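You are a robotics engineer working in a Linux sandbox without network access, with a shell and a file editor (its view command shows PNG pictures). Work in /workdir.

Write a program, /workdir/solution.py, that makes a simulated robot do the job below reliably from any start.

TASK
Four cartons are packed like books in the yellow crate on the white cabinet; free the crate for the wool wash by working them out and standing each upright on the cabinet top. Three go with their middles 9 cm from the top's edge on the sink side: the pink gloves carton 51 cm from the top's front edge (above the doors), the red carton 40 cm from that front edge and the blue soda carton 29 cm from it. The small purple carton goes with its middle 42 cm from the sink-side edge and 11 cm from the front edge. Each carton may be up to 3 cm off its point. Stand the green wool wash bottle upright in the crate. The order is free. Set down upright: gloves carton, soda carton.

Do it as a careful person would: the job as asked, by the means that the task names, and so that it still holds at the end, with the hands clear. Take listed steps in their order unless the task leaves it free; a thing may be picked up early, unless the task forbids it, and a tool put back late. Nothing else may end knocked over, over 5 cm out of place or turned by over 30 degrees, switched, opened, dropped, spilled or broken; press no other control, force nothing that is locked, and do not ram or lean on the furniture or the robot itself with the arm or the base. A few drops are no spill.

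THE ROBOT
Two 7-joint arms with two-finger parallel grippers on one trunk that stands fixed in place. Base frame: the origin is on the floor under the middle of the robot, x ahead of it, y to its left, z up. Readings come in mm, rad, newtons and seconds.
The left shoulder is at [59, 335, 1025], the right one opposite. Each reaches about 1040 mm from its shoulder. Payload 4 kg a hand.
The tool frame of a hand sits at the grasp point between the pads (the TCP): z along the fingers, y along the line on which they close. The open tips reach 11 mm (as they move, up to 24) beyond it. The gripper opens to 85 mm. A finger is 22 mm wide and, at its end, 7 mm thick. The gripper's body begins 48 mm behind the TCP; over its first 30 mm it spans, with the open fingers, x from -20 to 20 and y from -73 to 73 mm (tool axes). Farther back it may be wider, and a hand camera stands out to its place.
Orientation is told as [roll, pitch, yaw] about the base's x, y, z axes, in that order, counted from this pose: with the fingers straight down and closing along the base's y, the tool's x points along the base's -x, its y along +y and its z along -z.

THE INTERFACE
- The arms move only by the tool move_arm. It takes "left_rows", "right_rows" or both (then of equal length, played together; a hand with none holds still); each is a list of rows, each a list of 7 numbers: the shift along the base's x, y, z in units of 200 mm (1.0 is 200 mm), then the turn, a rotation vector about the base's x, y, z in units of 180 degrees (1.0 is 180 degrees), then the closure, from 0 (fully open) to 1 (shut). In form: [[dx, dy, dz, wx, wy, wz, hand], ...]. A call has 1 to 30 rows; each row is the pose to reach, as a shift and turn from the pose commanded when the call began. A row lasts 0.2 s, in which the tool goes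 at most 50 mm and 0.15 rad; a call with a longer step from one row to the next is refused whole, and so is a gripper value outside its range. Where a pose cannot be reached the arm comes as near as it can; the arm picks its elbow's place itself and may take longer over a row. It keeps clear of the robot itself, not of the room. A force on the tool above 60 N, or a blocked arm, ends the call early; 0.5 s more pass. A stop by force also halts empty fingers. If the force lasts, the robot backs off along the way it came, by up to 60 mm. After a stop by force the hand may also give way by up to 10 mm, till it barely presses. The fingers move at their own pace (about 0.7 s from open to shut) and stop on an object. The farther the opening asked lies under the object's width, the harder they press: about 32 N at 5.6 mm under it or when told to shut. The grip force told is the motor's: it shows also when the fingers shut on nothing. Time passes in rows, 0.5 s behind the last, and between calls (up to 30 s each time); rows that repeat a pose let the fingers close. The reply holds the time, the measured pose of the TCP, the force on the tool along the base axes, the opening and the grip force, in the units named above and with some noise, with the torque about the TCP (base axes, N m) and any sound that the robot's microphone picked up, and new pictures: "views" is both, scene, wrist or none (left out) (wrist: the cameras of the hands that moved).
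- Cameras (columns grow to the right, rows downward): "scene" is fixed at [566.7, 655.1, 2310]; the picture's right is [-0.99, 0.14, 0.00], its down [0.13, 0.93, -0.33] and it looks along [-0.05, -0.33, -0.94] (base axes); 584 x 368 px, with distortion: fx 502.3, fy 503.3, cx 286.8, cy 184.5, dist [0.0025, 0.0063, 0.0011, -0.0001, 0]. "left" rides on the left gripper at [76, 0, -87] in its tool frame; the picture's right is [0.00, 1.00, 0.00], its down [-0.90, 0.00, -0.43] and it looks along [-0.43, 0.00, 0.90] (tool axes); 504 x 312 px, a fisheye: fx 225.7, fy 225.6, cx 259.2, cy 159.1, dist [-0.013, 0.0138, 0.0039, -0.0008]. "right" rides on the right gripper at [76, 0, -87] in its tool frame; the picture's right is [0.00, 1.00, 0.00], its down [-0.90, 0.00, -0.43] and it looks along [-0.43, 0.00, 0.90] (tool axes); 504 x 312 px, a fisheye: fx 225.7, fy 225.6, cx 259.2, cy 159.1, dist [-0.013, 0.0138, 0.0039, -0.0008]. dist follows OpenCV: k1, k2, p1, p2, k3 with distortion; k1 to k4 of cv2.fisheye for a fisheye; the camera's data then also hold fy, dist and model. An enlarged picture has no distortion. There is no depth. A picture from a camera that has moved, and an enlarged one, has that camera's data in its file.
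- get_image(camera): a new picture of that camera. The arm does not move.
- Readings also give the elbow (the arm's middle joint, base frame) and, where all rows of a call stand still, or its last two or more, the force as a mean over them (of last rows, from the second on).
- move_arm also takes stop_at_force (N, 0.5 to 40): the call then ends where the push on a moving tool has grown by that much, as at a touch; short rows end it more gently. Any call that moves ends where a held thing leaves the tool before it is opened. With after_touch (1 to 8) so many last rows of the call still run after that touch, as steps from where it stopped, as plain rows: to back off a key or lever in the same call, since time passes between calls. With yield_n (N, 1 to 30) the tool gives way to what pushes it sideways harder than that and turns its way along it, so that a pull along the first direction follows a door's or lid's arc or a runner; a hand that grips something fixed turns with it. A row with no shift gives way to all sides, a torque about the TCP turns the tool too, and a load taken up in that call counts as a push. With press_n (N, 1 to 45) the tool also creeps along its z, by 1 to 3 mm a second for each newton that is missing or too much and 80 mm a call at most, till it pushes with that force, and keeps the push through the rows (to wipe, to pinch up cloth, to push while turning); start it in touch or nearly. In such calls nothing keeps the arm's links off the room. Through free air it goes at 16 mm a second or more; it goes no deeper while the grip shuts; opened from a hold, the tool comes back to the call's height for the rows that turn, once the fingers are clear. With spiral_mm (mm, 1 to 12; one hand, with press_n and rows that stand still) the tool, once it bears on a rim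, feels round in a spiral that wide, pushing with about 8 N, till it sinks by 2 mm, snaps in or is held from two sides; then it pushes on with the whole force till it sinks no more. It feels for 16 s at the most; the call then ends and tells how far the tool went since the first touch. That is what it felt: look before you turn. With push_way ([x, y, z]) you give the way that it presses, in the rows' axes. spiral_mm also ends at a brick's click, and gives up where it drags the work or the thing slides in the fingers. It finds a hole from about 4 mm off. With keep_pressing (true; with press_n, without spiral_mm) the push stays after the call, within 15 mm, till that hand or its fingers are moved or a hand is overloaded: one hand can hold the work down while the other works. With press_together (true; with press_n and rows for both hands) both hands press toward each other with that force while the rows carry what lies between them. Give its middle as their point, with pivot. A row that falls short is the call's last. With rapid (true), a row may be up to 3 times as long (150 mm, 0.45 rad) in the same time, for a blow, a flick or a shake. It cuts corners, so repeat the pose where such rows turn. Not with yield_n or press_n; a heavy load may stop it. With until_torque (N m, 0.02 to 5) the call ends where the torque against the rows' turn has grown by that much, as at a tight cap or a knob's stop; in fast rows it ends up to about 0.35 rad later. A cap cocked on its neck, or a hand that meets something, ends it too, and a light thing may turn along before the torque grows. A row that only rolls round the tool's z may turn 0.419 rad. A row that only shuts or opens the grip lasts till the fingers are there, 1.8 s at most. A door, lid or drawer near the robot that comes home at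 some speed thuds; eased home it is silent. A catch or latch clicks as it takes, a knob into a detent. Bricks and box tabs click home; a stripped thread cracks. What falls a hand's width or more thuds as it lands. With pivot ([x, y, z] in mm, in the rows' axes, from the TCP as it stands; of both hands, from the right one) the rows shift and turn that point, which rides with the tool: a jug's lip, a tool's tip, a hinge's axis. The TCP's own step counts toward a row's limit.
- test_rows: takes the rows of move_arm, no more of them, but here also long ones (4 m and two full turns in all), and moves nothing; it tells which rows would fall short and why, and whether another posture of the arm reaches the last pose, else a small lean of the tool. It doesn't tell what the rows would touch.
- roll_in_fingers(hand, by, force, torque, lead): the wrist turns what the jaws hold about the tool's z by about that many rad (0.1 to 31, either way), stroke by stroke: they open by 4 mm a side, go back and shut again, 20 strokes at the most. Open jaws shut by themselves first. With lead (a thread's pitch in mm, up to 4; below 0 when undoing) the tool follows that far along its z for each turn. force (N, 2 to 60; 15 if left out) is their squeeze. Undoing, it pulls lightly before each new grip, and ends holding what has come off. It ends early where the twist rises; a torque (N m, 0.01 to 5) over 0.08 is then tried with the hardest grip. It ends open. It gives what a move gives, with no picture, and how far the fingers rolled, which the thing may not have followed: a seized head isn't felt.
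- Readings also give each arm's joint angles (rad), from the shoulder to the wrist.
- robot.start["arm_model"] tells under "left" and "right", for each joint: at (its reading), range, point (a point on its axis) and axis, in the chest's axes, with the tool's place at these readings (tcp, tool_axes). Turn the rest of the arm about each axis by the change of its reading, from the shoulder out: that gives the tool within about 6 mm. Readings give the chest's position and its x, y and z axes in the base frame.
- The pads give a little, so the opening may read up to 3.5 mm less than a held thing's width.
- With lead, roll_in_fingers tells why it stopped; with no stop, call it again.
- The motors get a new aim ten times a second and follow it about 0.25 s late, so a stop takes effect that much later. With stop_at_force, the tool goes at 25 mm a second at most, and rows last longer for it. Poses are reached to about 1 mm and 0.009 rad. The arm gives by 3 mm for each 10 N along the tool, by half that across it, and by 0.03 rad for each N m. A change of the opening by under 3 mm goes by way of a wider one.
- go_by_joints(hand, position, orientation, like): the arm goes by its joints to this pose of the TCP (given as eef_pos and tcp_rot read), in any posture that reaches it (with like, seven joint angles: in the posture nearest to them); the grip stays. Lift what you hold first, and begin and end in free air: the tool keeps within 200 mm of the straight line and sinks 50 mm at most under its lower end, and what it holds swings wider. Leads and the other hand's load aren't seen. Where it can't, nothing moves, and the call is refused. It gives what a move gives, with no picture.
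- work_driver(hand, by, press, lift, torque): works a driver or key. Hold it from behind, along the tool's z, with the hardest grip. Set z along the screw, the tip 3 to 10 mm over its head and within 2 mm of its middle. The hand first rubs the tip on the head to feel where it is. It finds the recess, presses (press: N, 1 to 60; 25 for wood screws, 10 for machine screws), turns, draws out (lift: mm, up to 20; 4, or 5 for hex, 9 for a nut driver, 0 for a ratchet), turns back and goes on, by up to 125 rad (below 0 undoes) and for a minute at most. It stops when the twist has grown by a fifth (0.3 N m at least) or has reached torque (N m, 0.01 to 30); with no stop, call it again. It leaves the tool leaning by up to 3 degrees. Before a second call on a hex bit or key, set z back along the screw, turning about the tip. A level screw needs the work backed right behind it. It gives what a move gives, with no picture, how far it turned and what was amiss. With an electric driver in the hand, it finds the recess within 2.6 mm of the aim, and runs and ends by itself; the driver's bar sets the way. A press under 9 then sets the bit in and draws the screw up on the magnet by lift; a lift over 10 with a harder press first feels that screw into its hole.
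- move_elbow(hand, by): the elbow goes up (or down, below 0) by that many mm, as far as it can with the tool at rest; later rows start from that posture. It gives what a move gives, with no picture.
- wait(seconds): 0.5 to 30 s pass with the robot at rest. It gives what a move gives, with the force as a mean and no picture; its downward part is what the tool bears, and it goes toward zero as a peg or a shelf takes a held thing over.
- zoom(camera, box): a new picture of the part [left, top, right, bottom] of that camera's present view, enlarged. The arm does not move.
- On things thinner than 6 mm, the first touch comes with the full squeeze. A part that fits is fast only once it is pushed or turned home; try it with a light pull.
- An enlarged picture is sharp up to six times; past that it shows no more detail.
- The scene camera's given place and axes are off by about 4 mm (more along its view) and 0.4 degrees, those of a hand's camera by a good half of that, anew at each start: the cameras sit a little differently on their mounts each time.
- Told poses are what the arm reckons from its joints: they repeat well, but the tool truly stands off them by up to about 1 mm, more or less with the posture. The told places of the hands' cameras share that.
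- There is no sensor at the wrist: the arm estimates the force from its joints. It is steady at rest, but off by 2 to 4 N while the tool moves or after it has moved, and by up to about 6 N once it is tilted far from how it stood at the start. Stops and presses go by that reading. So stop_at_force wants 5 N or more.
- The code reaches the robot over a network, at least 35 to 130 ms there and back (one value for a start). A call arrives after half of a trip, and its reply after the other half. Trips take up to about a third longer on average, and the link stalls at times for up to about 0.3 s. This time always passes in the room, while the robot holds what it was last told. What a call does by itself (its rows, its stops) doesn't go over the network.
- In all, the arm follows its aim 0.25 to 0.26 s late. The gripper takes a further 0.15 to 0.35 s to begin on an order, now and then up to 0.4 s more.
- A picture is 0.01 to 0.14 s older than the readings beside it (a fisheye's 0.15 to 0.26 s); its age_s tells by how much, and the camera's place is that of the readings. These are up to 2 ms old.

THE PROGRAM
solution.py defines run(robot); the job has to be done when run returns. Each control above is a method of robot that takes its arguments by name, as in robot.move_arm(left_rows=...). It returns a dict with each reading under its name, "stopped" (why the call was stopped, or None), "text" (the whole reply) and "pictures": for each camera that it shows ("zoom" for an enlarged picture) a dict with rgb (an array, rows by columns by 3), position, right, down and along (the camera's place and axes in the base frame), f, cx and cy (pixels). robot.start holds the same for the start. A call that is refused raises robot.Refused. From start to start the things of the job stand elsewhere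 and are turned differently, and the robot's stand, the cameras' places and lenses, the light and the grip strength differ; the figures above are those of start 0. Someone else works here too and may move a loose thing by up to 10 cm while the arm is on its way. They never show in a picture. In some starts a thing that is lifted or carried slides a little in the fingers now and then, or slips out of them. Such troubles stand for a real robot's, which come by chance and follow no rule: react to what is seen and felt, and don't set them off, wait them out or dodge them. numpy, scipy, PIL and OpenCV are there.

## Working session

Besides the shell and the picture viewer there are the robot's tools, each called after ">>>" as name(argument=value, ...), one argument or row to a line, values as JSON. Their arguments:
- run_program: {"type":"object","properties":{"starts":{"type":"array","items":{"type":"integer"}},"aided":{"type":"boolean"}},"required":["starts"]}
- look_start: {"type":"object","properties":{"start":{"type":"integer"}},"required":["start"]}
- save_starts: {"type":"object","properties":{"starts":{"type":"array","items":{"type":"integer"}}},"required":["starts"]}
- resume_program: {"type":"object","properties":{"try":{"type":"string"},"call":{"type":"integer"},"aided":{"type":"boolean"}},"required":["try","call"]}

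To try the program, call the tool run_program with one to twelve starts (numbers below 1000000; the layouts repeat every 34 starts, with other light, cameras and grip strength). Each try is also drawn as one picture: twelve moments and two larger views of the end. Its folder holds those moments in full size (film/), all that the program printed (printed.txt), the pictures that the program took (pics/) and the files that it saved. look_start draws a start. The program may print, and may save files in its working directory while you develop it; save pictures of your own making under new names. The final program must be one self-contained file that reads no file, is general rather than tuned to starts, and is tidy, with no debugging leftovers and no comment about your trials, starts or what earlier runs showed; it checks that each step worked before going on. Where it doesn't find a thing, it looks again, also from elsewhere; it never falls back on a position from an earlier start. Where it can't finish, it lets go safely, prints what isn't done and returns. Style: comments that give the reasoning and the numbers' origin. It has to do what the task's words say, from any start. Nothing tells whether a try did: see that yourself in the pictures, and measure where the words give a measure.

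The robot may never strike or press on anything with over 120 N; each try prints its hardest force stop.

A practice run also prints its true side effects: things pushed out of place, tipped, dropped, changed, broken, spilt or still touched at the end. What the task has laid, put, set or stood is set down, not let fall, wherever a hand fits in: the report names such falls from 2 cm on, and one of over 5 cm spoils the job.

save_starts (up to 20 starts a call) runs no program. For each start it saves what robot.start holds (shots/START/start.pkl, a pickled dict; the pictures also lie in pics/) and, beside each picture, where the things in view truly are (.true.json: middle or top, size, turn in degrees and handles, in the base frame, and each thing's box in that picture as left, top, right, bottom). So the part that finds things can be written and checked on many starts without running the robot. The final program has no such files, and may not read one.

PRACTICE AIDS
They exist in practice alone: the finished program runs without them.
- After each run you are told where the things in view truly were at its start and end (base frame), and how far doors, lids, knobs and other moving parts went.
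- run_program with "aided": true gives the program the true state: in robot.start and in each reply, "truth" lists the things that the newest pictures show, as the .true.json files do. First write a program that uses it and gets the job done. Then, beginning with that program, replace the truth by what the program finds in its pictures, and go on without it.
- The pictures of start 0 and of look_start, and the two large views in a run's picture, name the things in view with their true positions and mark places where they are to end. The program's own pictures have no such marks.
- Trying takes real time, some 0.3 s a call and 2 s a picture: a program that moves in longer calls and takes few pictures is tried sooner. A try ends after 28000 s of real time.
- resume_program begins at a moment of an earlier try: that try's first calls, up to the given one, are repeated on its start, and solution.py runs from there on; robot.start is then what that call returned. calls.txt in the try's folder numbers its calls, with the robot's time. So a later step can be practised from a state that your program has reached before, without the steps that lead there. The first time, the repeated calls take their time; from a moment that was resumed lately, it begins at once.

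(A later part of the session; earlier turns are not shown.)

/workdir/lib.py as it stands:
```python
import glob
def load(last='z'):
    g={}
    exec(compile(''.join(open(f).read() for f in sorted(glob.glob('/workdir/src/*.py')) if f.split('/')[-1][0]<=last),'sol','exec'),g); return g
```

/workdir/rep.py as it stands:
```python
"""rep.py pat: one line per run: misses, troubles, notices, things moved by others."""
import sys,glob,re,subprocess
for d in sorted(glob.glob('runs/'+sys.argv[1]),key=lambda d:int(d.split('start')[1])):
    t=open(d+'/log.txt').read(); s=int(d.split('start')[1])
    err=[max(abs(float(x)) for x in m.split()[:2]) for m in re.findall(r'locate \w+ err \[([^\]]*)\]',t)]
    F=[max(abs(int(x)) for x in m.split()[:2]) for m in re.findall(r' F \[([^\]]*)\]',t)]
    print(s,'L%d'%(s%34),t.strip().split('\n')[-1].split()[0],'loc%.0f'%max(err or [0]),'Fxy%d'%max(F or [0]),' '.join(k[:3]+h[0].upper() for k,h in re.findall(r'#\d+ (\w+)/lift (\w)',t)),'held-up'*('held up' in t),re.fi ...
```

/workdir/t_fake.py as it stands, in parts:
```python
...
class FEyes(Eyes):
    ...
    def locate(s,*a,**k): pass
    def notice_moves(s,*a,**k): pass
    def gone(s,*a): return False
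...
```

>>> run_program(
  starts=[204,206,209,210,214,217,218,225,229,233],
  aided=true,
)

```text
start 204: the program ran to its end; ended at 308 s after 194 calls; force stops 0; side effects: none; picture: runs/018_start204/film.png
truly, at the start (base frame, mm): gloves box middle [440.0, -12.0, 964.0], turned 0.0 degrees; white cabinet top top [620.0, 150.0, 870.0], turned -90.0 degrees; colour catcher box middle [440.0, 32.0, 949.0], turned 0.0 degrees; washing soda box middle [440.0, 84.0, 959.0], turned 0.0 degrees; moth sachet box middle [440.0, -56.0, 944.0], turned 0.0 degrees; wool wash bottle middle [863.0, -64.0, 993.0], turned -12.0 degrees; ammonia bottle cap middle [632.0, 134.0, 1179.0], turned -49.0 degrees; ammonia bottle middle [632.0, 134.0, 1028.0], turned -49.0 degrees; can crate middle [440.0, -1.0, 915.0], turned -90.0 degrees; bleach jug middle [708.0, 232.0, 1053.0], turned -35.0 degrees; bleach jug cap middle [707.0, 233.0, 1227.0], turned -35.0 degrees
truly, at the end (base frame, mm): gloves box middle [827.0, -164.0, 960.0], turned 13.0 degrees; white cabinet top top [620.0, 150.0, 870.0], turned -90.0 degrees; colour catcher box middle [719.0, -167.0, 945.0], turned 66.0 degrees; washing soda box middle [607.0, -159.0, 955.0], turned 68.0 degrees; moth sachet box middle [430.0, 179.0, 940.0], turned -14.0 degrees; wool wash bottle middle [436.0, -10.0, 997.0], turned 18.0 degrees; can crate top [440.0, -1.0, 874.0], turned -90.0 degrees; ammonia bottle cap middle [632.0, 134.0, 1179.0], turned -49.0 degrees; bleach jug cap middle [707.0, 233.0, 1227.0], turned -35.0 degrees; wool wash bottle cap middle [440.0, -9.0, 1132.0], turned 18.0 degrees
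truly, parts that move: gas cock turns from 90 (shut) to 0 (open) degrees: -0 at the start, -0 to -0 on the way, -0 at the end; hot tap turns from 0 (shut) to 120 (open) degrees: 0 at the start, 0 to 0 on the way, 0 at the end; washer wall switch turns from -7 (shut) to 7 (open) degrees: 7 at the start, 7 to 7 on the way, 7 at the end; cold tap turns from 0 (shut) to 120 (open) degrees: 0 at the start, 0 to 0 on the way, 0 at the end
Trouble: the pink gloves carton has slid in the fingers.
Trouble: the pink gloves carton slipped out of the fingers.
Done: the cartons stand at their points and the wool wash in the crate.

start 206: the program ran to its end; ended at 243 s after 156 calls; force stops 0; side effects: none; picture: runs/018_start206/film.png
truly, at the start (base frame, mm): gloves box middle [440.0, -12.0, 964.0], turned 0.0 degrees; white cabinet top top [620.0, 150.0, 870.0], turned -90.0 degrees; colour catcher box middle [440.0, 32.0, 949.0], turned 0.0 degrees; washing soda box middle [440.0, 84.0, 959.0], turned 0.0 degrees; moth sachet box middle [440.0, -56.0, 944.0], turned 0.0 degrees; wool wash bottle middle [797.0, 51.0, 993.0], turned 75.0 degrees; ammonia bottle cap middle [632.0, 134.0, 1179.0], turned -49.0 degrees; ammonia bottle middle [632.0, 134.0, 1028.0], turned -49.0 degrees; can crate middle [440.0, -1.0, 915.0], turned -90.0 degrees; bleach jug cap middle [707.0, 233.0, 1227.0], turned -35.0 degrees; bleach jug middle [708.0, 232.0, 1053.0], turned -35.0 degrees; wool wash bottle cap middle [798.0, 56.0, 1128.0], turned 75.0 degrees
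truly, at the end (base frame, mm): gloves box middle [827.0, -161.0, 960.0], turned 13.0 degrees; white cabinet top top [620.0, 150.0, 870.0], turned -90.0 degrees; colour catcher box middle [716.0, -165.0, 945.0], turned 65.0 degrees; washing soda box middle [605.0, -158.0, 955.0], turned 68.0 degrees; moth sachet box middle [426.0, 179.0, 940.0], turned -4.0 degrees; wool wash bottle middle [441.0, -3.0, 997.0], turned 91.0 degrees; ammonia bottle cap middle [632.0, 134.0, 1179.0], turned -49.0 degrees; bleach jug cap middle [707.0, 233.0, 1227.0], turned -35.0 degrees; wool wash bottle cap middle [441.0, 1.0, 1132.0], turned 91.0 degrees
truly, parts that move: hot tap turns from 0 (shut) to 120 (open) degrees: 0 at the start, 0 to 0 on the way, 0 at the end; gas cock turns from 90 (shut) to 0 (open) degrees: -0 at the start, -0 to -0 on the way, -0 at the end; washer wall switch turns from -7 (shut) to 7 (open) degrees: 7 at the start, 7 to 7 on the way, 7 at the end; cold tap turns from 0 (shut) to 120 (open) degrees: 0 at the start, 0 to 0 on the way, 0 at the end
Done: the cartons stand at their points and the wool wash in the crate.

start 209: the program ran to its end; ended at 428 s after 278 calls; force stops 0; side effects: moth sachet box tipped; picture: runs/018_start209/film.png
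truly, at the start (base frame, mm): gloves box middle [490.0, -20.0, 964.0], turned 0.0 degrees; white cabinet top top [670.0, 150.0, 870.0], turned -90.0 degrees; colour catcher box middle [490.0, 24.0, 949.0], turned 0.0 degrees; washing soda box middle [490.0, 76.0, 959.0], turned 0.0 degrees; moth sachet box middle [490.0, -64.0, 944.0], turned 0.0 degrees; wool wash bottle middle [758.0, -19.0, 993.0], turned -107.0 degrees; ammonia bottle cap middle [682.0, 126.0, 1179.0], turned -49.0 degrees; ammonia bottle middle [682.0, 126.0, 1028.0], turned -49.0 degrees; can crate middle [490.0, -9.0, 915.0], turned -90.0 degrees; bleach jug middle [758.0, 224.0, 1053.0], turned -35.0 degrees; bleach jug cap middle [757.0, 225.0, 1227.0], turned -35.0 degrees; wool wash bottle cap middle [757.0, -23.0, 1128.0], turned -107.0 degrees
truly, at the end (base frame, mm): gloves box middle [883.0, -155.0, 960.0], turned 12.0 degrees; white cabinet top top [670.0, 150.0, 870.0], turned -90.0 degrees; colour catcher box middle [780.0, -153.0, 945.0], turned 64.0 degrees; washing soda box middle [663.0, -155.0, 955.0], turned 66.0 degrees; moth sachet box middle [488.0, 273.0, 890.0], turned -10.0 degrees; wool wash bottle middle [487.0, 2.0, 997.0], turned -93.0 degrees; wool wash bottle cap middle [487.0, -3.0, 1132.0], turned -93.0 degrees; ammonia bottle cap middle [682.0, 126.0, 1179.0], turned -49.0 degrees
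truly, parts that move: hot tap turns from 0 (shut) to 120 (open) degrees: 0 at the start, 0 to 0 on the way, 0 at the end; gas cock turns from 90 (shut) to 0 (open) degrees: -0 at the start, -0 to -0 on the way, -0 at the end; washer wall switch turns from -7 (shut) to 7 (open) degrees: 7 at the start, 7 to 7 on the way, 7 at the end; cold tap turns from 0 (shut) to 120 (open) degrees: 0 at the start, 0 to 0 on the way, 0 at the end
Trouble: the purple carton slipped out of the fingers.
Trouble: the fingers did not close on the purple carton as expected.
Trouble: the fingers did not close on the purple carton as expected.
Trouble: the fingers did not close on the purple carton as expected.
Trouble: the fingers did not close on the purple carton as expected.
Trouble: the fingers did not close on the purple carton as expected.
Not done: purple carton.

start 210: the program ran to its end; ended at 268 s after 176 calls; force stops 0; side effects: none; picture: runs/018_start210/film.png
truly, at the start (base frame, mm): gloves box middle [409.0, -91.0, 964.0], turned 0.0 degrees; white cabinet top top [620.0, 150.0, 870.0], turned -90.0 degrees; colour catcher box middle [409.0, -47.0, 949.0], turned 0.0 degrees; washing soda box middle [450.0, 15.0, 959.0], turned 0.0 degrees; moth sachet box middle [409.0, -135.0, 944.0], turned 0.0 degrees; wool wash bottle middle [773.0, -79.0, 993.0], turned 2.0 degrees; ammonia bottle cap middle [601.0, 55.0, 1179.0], turned -49.0 degrees; can crate middle [410.0, -80.0, 915.0], turned -90.0 degrees; ammonia bottle middle [601.0, 55.0, 1028.0], turned -49.0 degrees; bleach jug cap middle [676.0, 154.0, 1227.0], turned -35.0 degrees; bleach jug middle [677.0, 153.0, 1053.0], turned -35.0 degrees; wool wash bottle cap middle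 [778.0, -79.0, 1128.0], turned 2.0 degrees
truly, at the end (base frame, mm): gloves box middle [829.0, -157.0, 960.0], turned 13.0 degrees; colour catcher box middle [726.0, -158.0, 945.0], turned 65.0 degrees; washing soda box middle [610.0, -159.0, 955.0], turned 68.0 degrees; moth sachet box middle [428.0, 171.0, 940.0], turned 54.0 degrees; wool wash bottle middle [406.0, -77.0, 997.0], turned 0.0 degrees; bleach jug cap middle [676.0, 154.0, 1227.0], turned -35.0 degrees; wool wash bottle cap middle [410.0, -77.0, 1132.0], turned 0.0 degrees; ammonia bottle cap middle [601.0, 55.0, 1179.0], turned -49.0 degrees
truly, parts that move: gas cock turns from 90 (shut) to 0 (open) degrees: -0 at the start, -0 to -0 on the way, -0 at the end; hot tap turns from 0 (shut) to 120 (open) degrees: 0 at the start, 0 to 0 on the way, 0 at the end; washer wall switch turns from -7 (shut) to 7 (open) degrees: 7 at the start, 7 to 7 on the way, 7 at the end; cold tap turns from 0 (shut) to 120 (open) degrees: 0 at the start, 0 to 0 on the way, 0 at the end
Done: the cartons stand at their points and the wool wash in the crate.

start 214: the program ran to its end; ended at 255 s after 157 calls; force stops 0; side effects: none; picture: runs/018_start214/film.png
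truly, at the start (base frame, mm): gloves box middle [540.0, 3.0, 964.0], turned 0.0 degrees; white cabinet top top [720.0, 200.0, 870.0], turned -90.0 degrees; colour catcher box middle [540.0, 47.0, 949.0], turned 0.0 degrees; washing soda box middle [573.0, 108.0, 959.0], turned 0.0 degrees; moth sachet box middle [540.0, -41.0, 944.0], turned 0.0 degrees; wool wash bottle middle [949.0, 93.0, 993.0], turned 4.0 degrees; can crate middle [540.0, 14.0, 915.0], turned -90.0 degrees; ammonia bottle cap middle [732.0, 149.0, 1179.0], turned -49.0 degrees; ammonia bottle middle [732.0, 149.0, 1028.0], turned -49.0 degrees
truly, at the end (base frame, mm): gloves box middle [931.0, -110.0, 960.0], turned 15.0 degrees; white cabinet top top [720.0, 200.0, 870.0], turned -90.0 degrees; colour catcher box middle [829.0, -109.0, 945.0], turned 57.0 degrees; washing soda box middle [710.0, -109.0, 955.0], turned 70.0 degrees; moth sachet box middle [528.0, 221.0, 940.0], turned -13.0 degrees; wool wash bottle middle [540.0, 18.0, 997.0], turned -41.0 degrees; can crate top [540.0, 16.0, 874.0], turned -90.0 degrees
truly, parts that move: gas cock turns from 90 (shut) to 0 (open) degrees: -0 at the start, -0 to -0 on the way, -0 at the end; hot tap turns from 0 (shut) to 120 (open) degrees: 0 at the start, 0 to 0 on the way, 0 at the end; washer wall switch turns from -7 (shut) to 7 (open) degrees: 7 at the start, 7 to 7 on the way, 7 at the end; cold tap turns from 0 (shut) to 120 (open) degrees: 0 at the start, 0 to 0 on the way, 0 at the end
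Done: the cartons stand at their points and the wool wash in the crate.

start 217: the program ran to its end; ended at 243 s after 154 calls; force stops 0; side effects: none; picture: runs/018_start217/film.png
truly, at the start (base frame, mm): gloves box middle [440.0, -33.0, 964.0], turned 0.0 degrees; white cabinet top top [620.0, 150.0, 870.0], turned -90.0 degrees; colour catcher box middle [440.0, 11.0, 949.0], turned 0.0 degrees; washing soda box middle [445.0, 71.0, 959.0], turned 0.0 degrees; moth sachet box middle [440.0, -77.0, 944.0], turned 0.0 degrees; wool wash bottle middle [681.0, -19.0, 993.0], turned -175.0 degrees; ammonia bottle cap middle [632.0, 113.0, 1179.0], turned -49.0 degrees; can crate middle [440.0, -22.0, 915.0], turned -90.0 degrees; wool wash bottle cap middle [676.0, -19.0, 1128.0], turned -175.0 degrees; ammonia bottle middle [632.0, 113.0, 1028.0], turned -49.0 degrees; bleach jug cap middle [707.0, 212.0, 1227.0], turned -35.0 degrees; bleach jug middle [708.0, 211.0, 1053.0], turned -35.0 degrees
truly, at the end (base frame, mm): gloves box middle [826.0, -159.0, 960.0], turned 12.0 degrees; white cabinet top top [620.0, 150.0, 870.0], turned -90.0 degrees; colour catcher box middle [725.0, -161.0, 945.0], turned 65.0 degrees; washing soda box middle [610.0, -162.0, 955.0], turned 68.0 degrees; moth sachet box middle [427.0, 170.0, 940.0], turned 13.0 degrees; wool wash bottle middle [449.0, -22.0, 997.0], turned -165.0 degrees; ammonia bottle cap middle [632.0, 113.0, 1179.0], turned -49.0 degrees; bleach jug cap middle [707.0, 212.0, 1227.0], turned -35.0 degrees; wool wash bottle cap middle [445.0, -23.0, 1132.0], turned -165.0 degrees
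truly, parts that move: gas cock turns from 90 (shut) to 0 (open) degrees: -0 at the start, -0 to -0 on the way, -0 at the end; hot tap turns from 0 (shut) to 120 (open) degrees: 0 at the start, 0 to 0 on the way, 0 at the end; washer wall switch turns from -7 (shut) to 7 (open) degrees: 7 at the start, 7 to 7 on the way, 7 at the end; cold tap turns from 0 (shut) to 120 (open) degrees: 0 at the start, 0 to 0 on the way, 0 at the end
Done: the cartons stand at their points and the wool wash in the crate.

start 218: the program ran to its end; ended at 264 s after 157 calls; force stops 0; side effects: none; picture: runs/018_start218/film.png
truly, at the start (base frame, mm): gloves box middle [422.0, 9.0, 964.0], turned 0.0 degrees; white cabinet top top [620.0, 250.0, 870.0], turned -90.0 degrees; colour catcher box middle [422.0, 53.0, 949.0], turned 0.0 degrees; washing soda box middle [422.0, 105.0, 959.0], turned 0.0 degrees; moth sachet box middle [422.0, -35.0, 944.0], turned 0.0 degrees; wool wash bottle middle [885.0, 155.0, 993.0], turned -180.0 degrees; ammonia bottle cap middle [614.0, 155.0, 1179.0], turned -49.0 degrees; ammonia bottle middle [614.0, 155.0, 1028.0], turned -49.0 degrees; can crate middle [422.0, 20.0, 915.0], turned -90.0 degrees; bleach jug cap middle [689.0, 254.0, 1227.0], turned -35.0 degrees; bleach jug middle [690.0, 253.0, 1053.0], turned -35.0 degrees
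truly, at the end (base frame, mm): gloves box middle [830.0, -57.0, 960.0], turned 20.0 degrees; white cabinet top top [620.0, 250.0, 870.0], turned -90.0 degrees; colour catcher box middle [727.0, -57.0, 945.0], turned 54.0 degrees; washing soda box middle [609.0, -55.0, 955.0], turned -66.0 degrees; moth sachet box middle [429.0, 274.0, 940.0], turned -9.0 degrees; wool wash bottle middle [426.0, 20.0, 997.0], turned 140.0 degrees; wool wash bottle cap middle [422.0, 22.0, 1132.0], turned 140.0 degrees; bleach jug cap middle [689.0, 254.0, 1227.0], turned -35.0 degrees; ammonia bottle cap middle [614.0, 155.0, 1179.0], turned -49.0 degrees
truly, parts that move: hot tap turns from 0 (shut) to 120 (open) degrees: 0 at the start, 0 to 0 on the way, 0 at the end; gas cock turns from 90 (shut) to 0 (open) degrees: -0 at the start, -0 to -0 on the way, -0 at the end; washer wall switch turns from -7 (shut) to 7 (open) degrees: 7 at the start, 7 to 7 on the way, 7 at the end; cold tap turns from 0 (shut) to 120 (open) degrees: 0 at the start, 0 to 0 on the way, 0 at the end
Done: the cartons stand at their points and the wool wash in the crate.

start 225: the program ran to its end; ended at 321 s after 205 calls; force stops 0; side effects: none; picture: runs/018_start225/film.png
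truly, at the start (base frame, mm): gloves box middle [440.0, -91.0, 964.0], turned 0.0 degrees; white cabinet top top [620.0, 100.0, 870.0], turned -90.0 degrees; colour catcher box middle [440.0, -47.0, 949.0], turned 0.0 degrees; washing soda box middle [440.0, 5.0, 959.0], turned 0.0 degrees; moth sachet box middle [440.0, -135.0, 944.0], turned 0.0 degrees; wool wash bottle middle [896.0, -13.0, 993.0], turned 69.0 degrees; ammonia bottle cap middle [632.0, 55.0, 1179.0], turned -49.0 degrees; ammonia bottle middle [632.0, 55.0, 1028.0], turned -49.0 degrees; bleach jug middle [708.0, 153.0, 1053.0], turned -35.0 degrees; bleach jug cap middle [707.0, 154.0, 1227.0], turned -35.0 degrees; can crate middle [440.0, -80.0, 915.0], turned -90.0 degrees
truly, at the end (base frame, mm): gloves box middle [826.0, -204.0, 960.0], turned 10.0 degrees; white cabinet top top [620.0, 100.0, 870.0], turned -90.0 degrees; colour catcher box middle [717.0, -213.0, 945.0], turned 71.0 degrees; washing soda box middle [607.0, -207.0, 955.0], turned 63.0 degrees; moth sachet box middle [425.0, 125.0, 940.0], turned 21.0 degrees; wool wash bottle middle [438.0, -79.0, 997.0], turned 38.0 degrees; bleach jug cap middle [707.0, 154.0, 1227.0], turned -35.0 degrees; ammonia bottle cap middle [632.0, 55.0, 1179.0], turned -49.0 degrees
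truly, parts that move: hot tap turns from 0 (shut) to 120 (open) degrees: 0 at the start, 0 to 0 on the way, 0 at the end; gas cock turns from 90 (shut) to 0 (open) degrees: -0 at the start, -0 to -0 on the way, -0 at the end; washer wall switch turns from -7 (shut) to 7 (open) degrees: 7 at the start, 7 to 7 on the way, 7 at the end; cold tap turns from 0 (shut) to 120 (open) degrees: 0 at the start, 0 to 0 on the way, 0 at the end
Trouble: the pink gloves carton slipped out of the fingers.
Trouble: the blue soda carton has slid in the fingers.
Done: the cartons stand at their points and the wool wash in the crate.

start 229: the program ran to its end; ended at 284 s after 196 calls; force stops 0; side effects: none; picture: runs/018_start229/film.png
truly, at the start (base frame, mm): gloves box middle [440.0, -32.0, 964.0], turned 0.0 degrees; white cabinet top top [620.0, 150.0, 870.0], turned -90.0 degrees; colour catcher box middle [440.0, 12.0, 949.0], turned 0.0 degrees; washing soda box middle [440.0, 64.0, 959.0], turned 0.0 degrees; moth sachet box middle [440.0, -76.0, 944.0], turned 0.0 degrees; wool wash bottle middle [772.0, -32.0, 993.0], turned 145.0 degrees; ammonia bottle cap middle [632.0, 114.0, 1179.0], turned -49.0 degrees; can crate middle [440.0, -21.0, 915.0], turned -90.0 degrees; ammonia bottle middle [632.0, 114.0, 1028.0], turned -49.0 degrees; bleach jug cap middle [707.0, 213.0, 1227.0], turned -35.0 degrees; bleach jug middle [708.0, 212.0, 1053.0], turned -35.0 degrees; wool wash bottle cap middle [768.0, -30.0, 1128.0], turned 145.0 degrees
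truly, at the end (base frame, mm): gloves box middle [826.0, -156.0, 960.0], turned 23.0 degrees; white cabinet top top [620.0, 150.0, 870.0], turned -90.0 degrees; colour catcher box middle [723.0, -156.0, 945.0], turned 55.0 degrees; washing soda box middle [608.0, -158.0, 955.0], turned 68.0 degrees; moth sachet box middle [427.0, 174.0, 940.0], turned 14.0 degrees; wool wash bottle middle [440.0, -25.0, 997.0], turned 163.0 degrees; ammonia bottle cap middle [632.0, 114.0, 1179.0], turned -49.0 degrees; bleach jug cap middle [707.0, 213.0, 1227.0], turned -35.0 degrees; wool wash bottle cap middle [436.0, -24.0, 1132.0], turned 163.0 degrees
truly, parts that move: hot tap turns from 0 (shut) to 120 (open) degrees: 0 at the start, 0 to 0 on the way, 0 at the end; gas cock turns from 90 (shut) to 0 (open) degrees: -0 at the start, -0 to -0 on the way, -0 at the end; washer wall switch turns from -7 (shut) to 7 (open) degrees: 7 at the start, 7 to 7 on the way, 7 at the end; cold tap turns from 0 (shut) to 120 (open) degrees: 0 at the start, 0 to 0 on the way, 0 at the end
Trouble: the pink gloves carton slipped out of the fingers.
Trouble: the red carton has slid in the fingers.
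Done: the cartons stand at their points and the wool wash in the crate.

start 233: the program ran to its end; ended at 263 s after 175 calls; force stops 0; side effects: none; picture: runs/018_start233/film.png
truly, at the start (base frame, mm): gloves box middle [440.0, -54.0, 964.0], turned 0.0 degrees; white cabinet top top [620.0, 150.0, 870.0], turned -90.0 degrees; colour catcher box middle [440.0, -10.0, 949.0], turned 0.0 degrees; washing soda box middle [440.0, 42.0, 959.0], turned 0.0 degrees; moth sachet box middle [440.0, -98.0, 944.0], turned 0.0 degrees; wool wash bottle middle [847.0, 2.0, 993.0], turned 74.0 degrees; ammonia bottle cap middle [632.0, 92.0, 1179.0], turned -49.0 degrees; can crate middle [440.0, -43.0, 915.0], turned -90.0 degrees; ammonia bottle middle [632.0, 92.0, 1028.0], turned -49.0 degrees; bleach jug cap middle [707.0, 191.0, 1227.0], turned -35.0 degrees; bleach jug middle [708.0, 190.0, 1053.0], turned -35.0 degrees
truly, at the end (base frame, mm): gloves box middle [826.0, -159.0, 960.0], turned 13.0 degrees; white cabinet top top [620.0, 150.0, 870.0], turned -90.0 degrees; colour catcher box middle [725.0, -159.0, 945.0], turned 65.0 degrees; washing soda box middle [608.0, -160.0, 955.0], turned 68.0 degrees; moth sachet box middle [427.0, 171.0, 940.0], turned 53.0 degrees; wool wash bottle middle [439.0, -49.0, 997.0], turned 87.0 degrees; bleach jug cap middle [707.0, 191.0, 1227.0], turned -35.0 degrees; ammonia bottle cap middle [632.0, 92.0, 1179.0], turned -49.0 degrees; wool wash bottle cap middle [439.0, -44.0, 1132.0], turned 87.0 degrees
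truly, parts that move: hot tap turns from 0 (shut) to 120 (open) degrees: 0 at the start, 0 to 0 on the way, 0 at the end; gas cock turns from 90 (shut) to 0 (open) degrees: -0 at the start, -0 to -0 on the way, -0 at the end; washer wall switch turns from -7 (shut) to 7 (open) degrees: 7 at the start, 7 to 7 on the way, 7 at the end; cold tap turns from 0 (shut) to 120 (open) degrees: 0 at the start, 0 to 0 on the way, 0 at the end
Trouble: the fingers met something on the way to the blue soda carton.
Done: the cartons stand at their points and the wool wash in the crate.
```

```bash
cd /workdir
sed -i 's/    def notice_moves(s,\*a,\*\*k): pass/&\n    def gone(s,*a): return False/' t_fake.py; python3 rep.py '018*'; grep -n "purple" runs/018_start209/log.txt | grep -v STUCK | sed -n 2,24p | cut -c1-140; echo; grep -B7 -A3 "STUCK in grasp" runs/018_start233/log.txt | cut -c1-190; for s in 204 225 229; do grep -B1 -h "held thing le" runs/018_start$s/log.txt | cut -c1-70; done
```

```text
204 L0 307.5 loc5 Fxy4 pinR pinR pinR bluR redR purL botR  [] 
206 L2 243.0 loc5 Fxy4 pinR bluR redR purL botR  [] 
209 L5 427.2 loc37 Fxy4 pinR bluR redR purL botR  [] 
210 L6 267.8 loc3 Fxy3 botR pinR bluR redR purR botR  [] 
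214 L10 255.0 loc3 Fxy4 pinR bluR redR purL botL  [] 
217 L13 242.3 loc4 Fxy5 pinR bluR redR purR botR  [] 
218 L14 263.4 loc2 Fxy5 pinR bluL redR purL botL  [] 
225 L21 321.0 loc4 Fxy5 pinR pinR bluR bluR redR purR botL  [] 
229 L25 283.8 loc6 Fxy3 pinR pinR bluR redR redR purR botR  [] 
233 L29 262.7 loc4 Fxy4 pinR bluR redR purR botR  [] 
87:167.0 #102 purple/approach/choose/make_ready/park r 11 [ 500  -39 1299] 25/45 F [ 1 -2 -1] g 54.0 0.1 q [ 0.3  0.  -0.4  1.3  0.2  1.1 -0
88:170.8 #103 purple/approach/choose/make_ready/park r 0 [ 330 -446 1300] 25/55 F [0 0 2] g 54.0 0.0 q [ 0.5 -0.7  0.8  1.7 -0.2  1.3  0.8] 
89:174.3 #104 purple/approach/choose/make_ready l 0 [ 500   40 1300] -25/45 F [ 0 -1  2] g 85.3 0.1 q [ 0.7  0.   0.   1.3  0.2  1.  -0.3]  
91:177.4 #106 purple/approach l 7 [ 458  -64 1148] 1/20 F [-1  1  1] g 60.3 0.0 q [ 0.9  0.4  0.   1.   0.3  1.5 -0.9]  
92:177.4    locate purple err [3.1 2.5 0. ] y0 lean 0/0 sup 0.97 den 0.00 miss 234
93:179.8 #110 purple/approach l 6 [ 490  -60 1054] 1/20 F [0 0 0] g 60.3 0.0 q [ 0.9  0.5  0.   1.2  0.3  1.2 -1. ]  
94:179.8    locate purple err [2.9 1.9 0. ] y0 lean 0/0 sup 0.97 den 0.00 miss 235
95:183.2 #112 purple/grasp l 13 [490 -61 999] 1/20 F [1 1 1] g 60.3 0.1 q [ 0.9  0.5  0.   1.4  0.3  1.  -1. ]  
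96:184.6 #113 purple/grasp l 1 [490 -61 999] 1/20 F [0 0 0] g 39.6 9.8 q [ 0.9  0.5  0.   1.4  0.3  1.  -1. ]  
97:187.3 #115 purple/lift l 5 [ 490  -61 1039] 1/20 F [-1  0  0] g 39.6 10.4 q [ 0.9  0.5  0.   1.3  0.3  1.2 -1. ]  
98:187.3    slide 0.4 purple err [ 3.   0.1 -0.2] y0 lean 0/0
99:193.2 #117 purple l 26 [ 477  182 1068] -11/20 F [ 0  0 -1] g 35.6 0.1 q [ 0.4  0.1  0.1  1.8  0.1  1.  -0.2] 6 (left hand): the held thi
100:194.6 #118 purple/let_go l 1 [ 477  182 1069] -11/20 F [-1  0 -1] g 53.6 0.0 q [ 0.4  0.1  0.1  1.8  0.1  1.  -0.2]  
101:196.4 #119 purple/let_go l 6 [ 477  182 1124] -11/20 F [0 0 0] g 53.6 0.1 q [ 0.4  0.1  0.1  1.6  0.1  1.1 -0.2]  
102:198.3 #121 purple/let_go l 6 [ 450  187 1218] -11/20 F [-1  0  0] g 53.6 0.1 q [ 0.5  0.   0.1  1.4  0.1  1.4 -0.2]  
103:198.3    search let_go/locate True purple err [ 12.5 -18.4  50. ] y75 lean 0/90 sup 0.92 den 0.09
104:198.3    locate purple err [ 12.8 -18.8  50. ] y75 lean 0/90 sup 0.92 den 0.12 miss 82
106:198.3 PRINT Trouble: the purple carton slipped out of the fingers.
107:201.1 #123 purple/approach/choose/make_ready l 7 [ 500   40 1300] -25/44 F [-2  0  2] g 53.6 0.2 q [ 0.6  0.  -0.1  1.3  0.2  1.1 -0.3] 
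108:202.3 #124 purple/approach/choose/make_ready l 0 [ 500   40 1300] -25/45 F [-2  0  1] g 53.6 0.1 q [ 0.6  0.  -0.1  1.3  0.2  1.  -0.3] 
110:206.0 #126 purple/approach l 15 [ 494  240 1147] 66/10 F [-2  1  0] g 59.6 0.1 q [ 0.4  0.3  0.1  1.2  0.1  1.6 -1.4]  
111:206.0    locate purple err [10.6 15.3 50. ] y74 lean 0/90 sup 0.93 den 0.03 miss 115
112:210.7 #130 purple/approach/choose/make_ready l 15 [ 501   41 1301] -25/45 F [-1  1  0] g 59.6 0.0 q [ 0.6  0.  -0.1  1.3  0.2  1.  -0.3]

 90.1 #54 blue/grasp r 1 [ 439   42 1050] 0/20 F [-1  1  2] g 55.1 29.6 q [ 0.8  0.4 -0.3  1.4  0.4  1.2 -1.1]  
 91.8 #56 blue/loosen r 5 [ 439   51 1056] 0/20 F [-1  3 -9] g 54.8 29.3 q [ 0.8  0.4 -0.3  1.4  0.4  1.2 -1.1]  
 93.3 #57 blue/loosen/set_down r 5 [ 440   50 1050] 0/20 F [-2  3 -6] g 54.8 29.1 q [ 0.8  0.4 -0.3  1.4  0.4  1.2 -1.1]  (right hand): the force on the tool changed by as muc 
 94.6 #58 blue/loosen r 1 [ 440   50 1050] 0/20 F [0 2 0] g 60.8 0.1 q [ 0.8  0.4 -0.3  1.4  0.4  1.2 -1.1]  
 96.4 #59 blue/grasp r 6 [ 440   52 1036] 0/20 F [1 3 2] g 60.8 0.2 q [ 0.8  0.4 -0.3  1.4  0.5  1.2 -1.2]  (right hand): the force on the tool changed by as muc 
 97.6 #60 blue/grasp r 3 [ 440   51 1034] 0/21 F [ 1  4 12] g 61.3 2.3 q [ 0.8  0.4 -0.3  1.4  0.5  1.1 -1.2]  
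 98.3 #61 blue/grasp r 1 [ 440   50 1036] 0/20 F [2 4 4] g 60.8 0.2 q [ 0.8  0.4 -0.3  1.4  0.4  1.1 -1.2]  
 98.3    STUCK in grasp the fingers met something on the way to the blue soda carton
 99.0 #62 blue/let_go r 1 [ 440   51 1036] 0/20 F [2 4 4] g 60.8 0.2 q [ 0.8  0.4 -0.3  1.4  0.4  1.1 -1.2]  
100.8 #63 blue/let_go r 6 [ 439   50 1090] 0/20 F [-4  2  0] g 60.8 0.0 q [ 0.8  0.4 -0.3  1.3  0.4  1.3 -1.1]  
102.6 #65 blue/let_go r 6 [ 412   50 1185] 0/20 F [0 0 0] g 60.8 0.1 q [ 0.8  0.4 -0.3  1.   0.4  1.6 -1. ]  
 96.1 #56 pink r 30 [ 753 -147 1130] 11/45 F [ 0 -1  0] g 39.2 11.0 q 
 98.5 #57 pink r 7 [ 826 -167 1095] 13/45 F [ 1 -2  2] g 35.6 0.1 q [ 
 61.0 #32 pink r 30 [ 718 -177 1113] 3/40 F [-2 -1  3] g 39.3 19.9 q [
 63.1 #33 pink r 10 [ 790 -195 1104] 8/40 F [ 0 -2  3] g 35.1 0.0 q [ 
 53.7    slide 0.2 pink err [ 2.   0.  -0.1] y0 lean 0/0
 61.2 #32 pink r 30 [ 704 -147 1114] 12/35 F [1 0 2] g 35.2 0.2 q [ 0.
```

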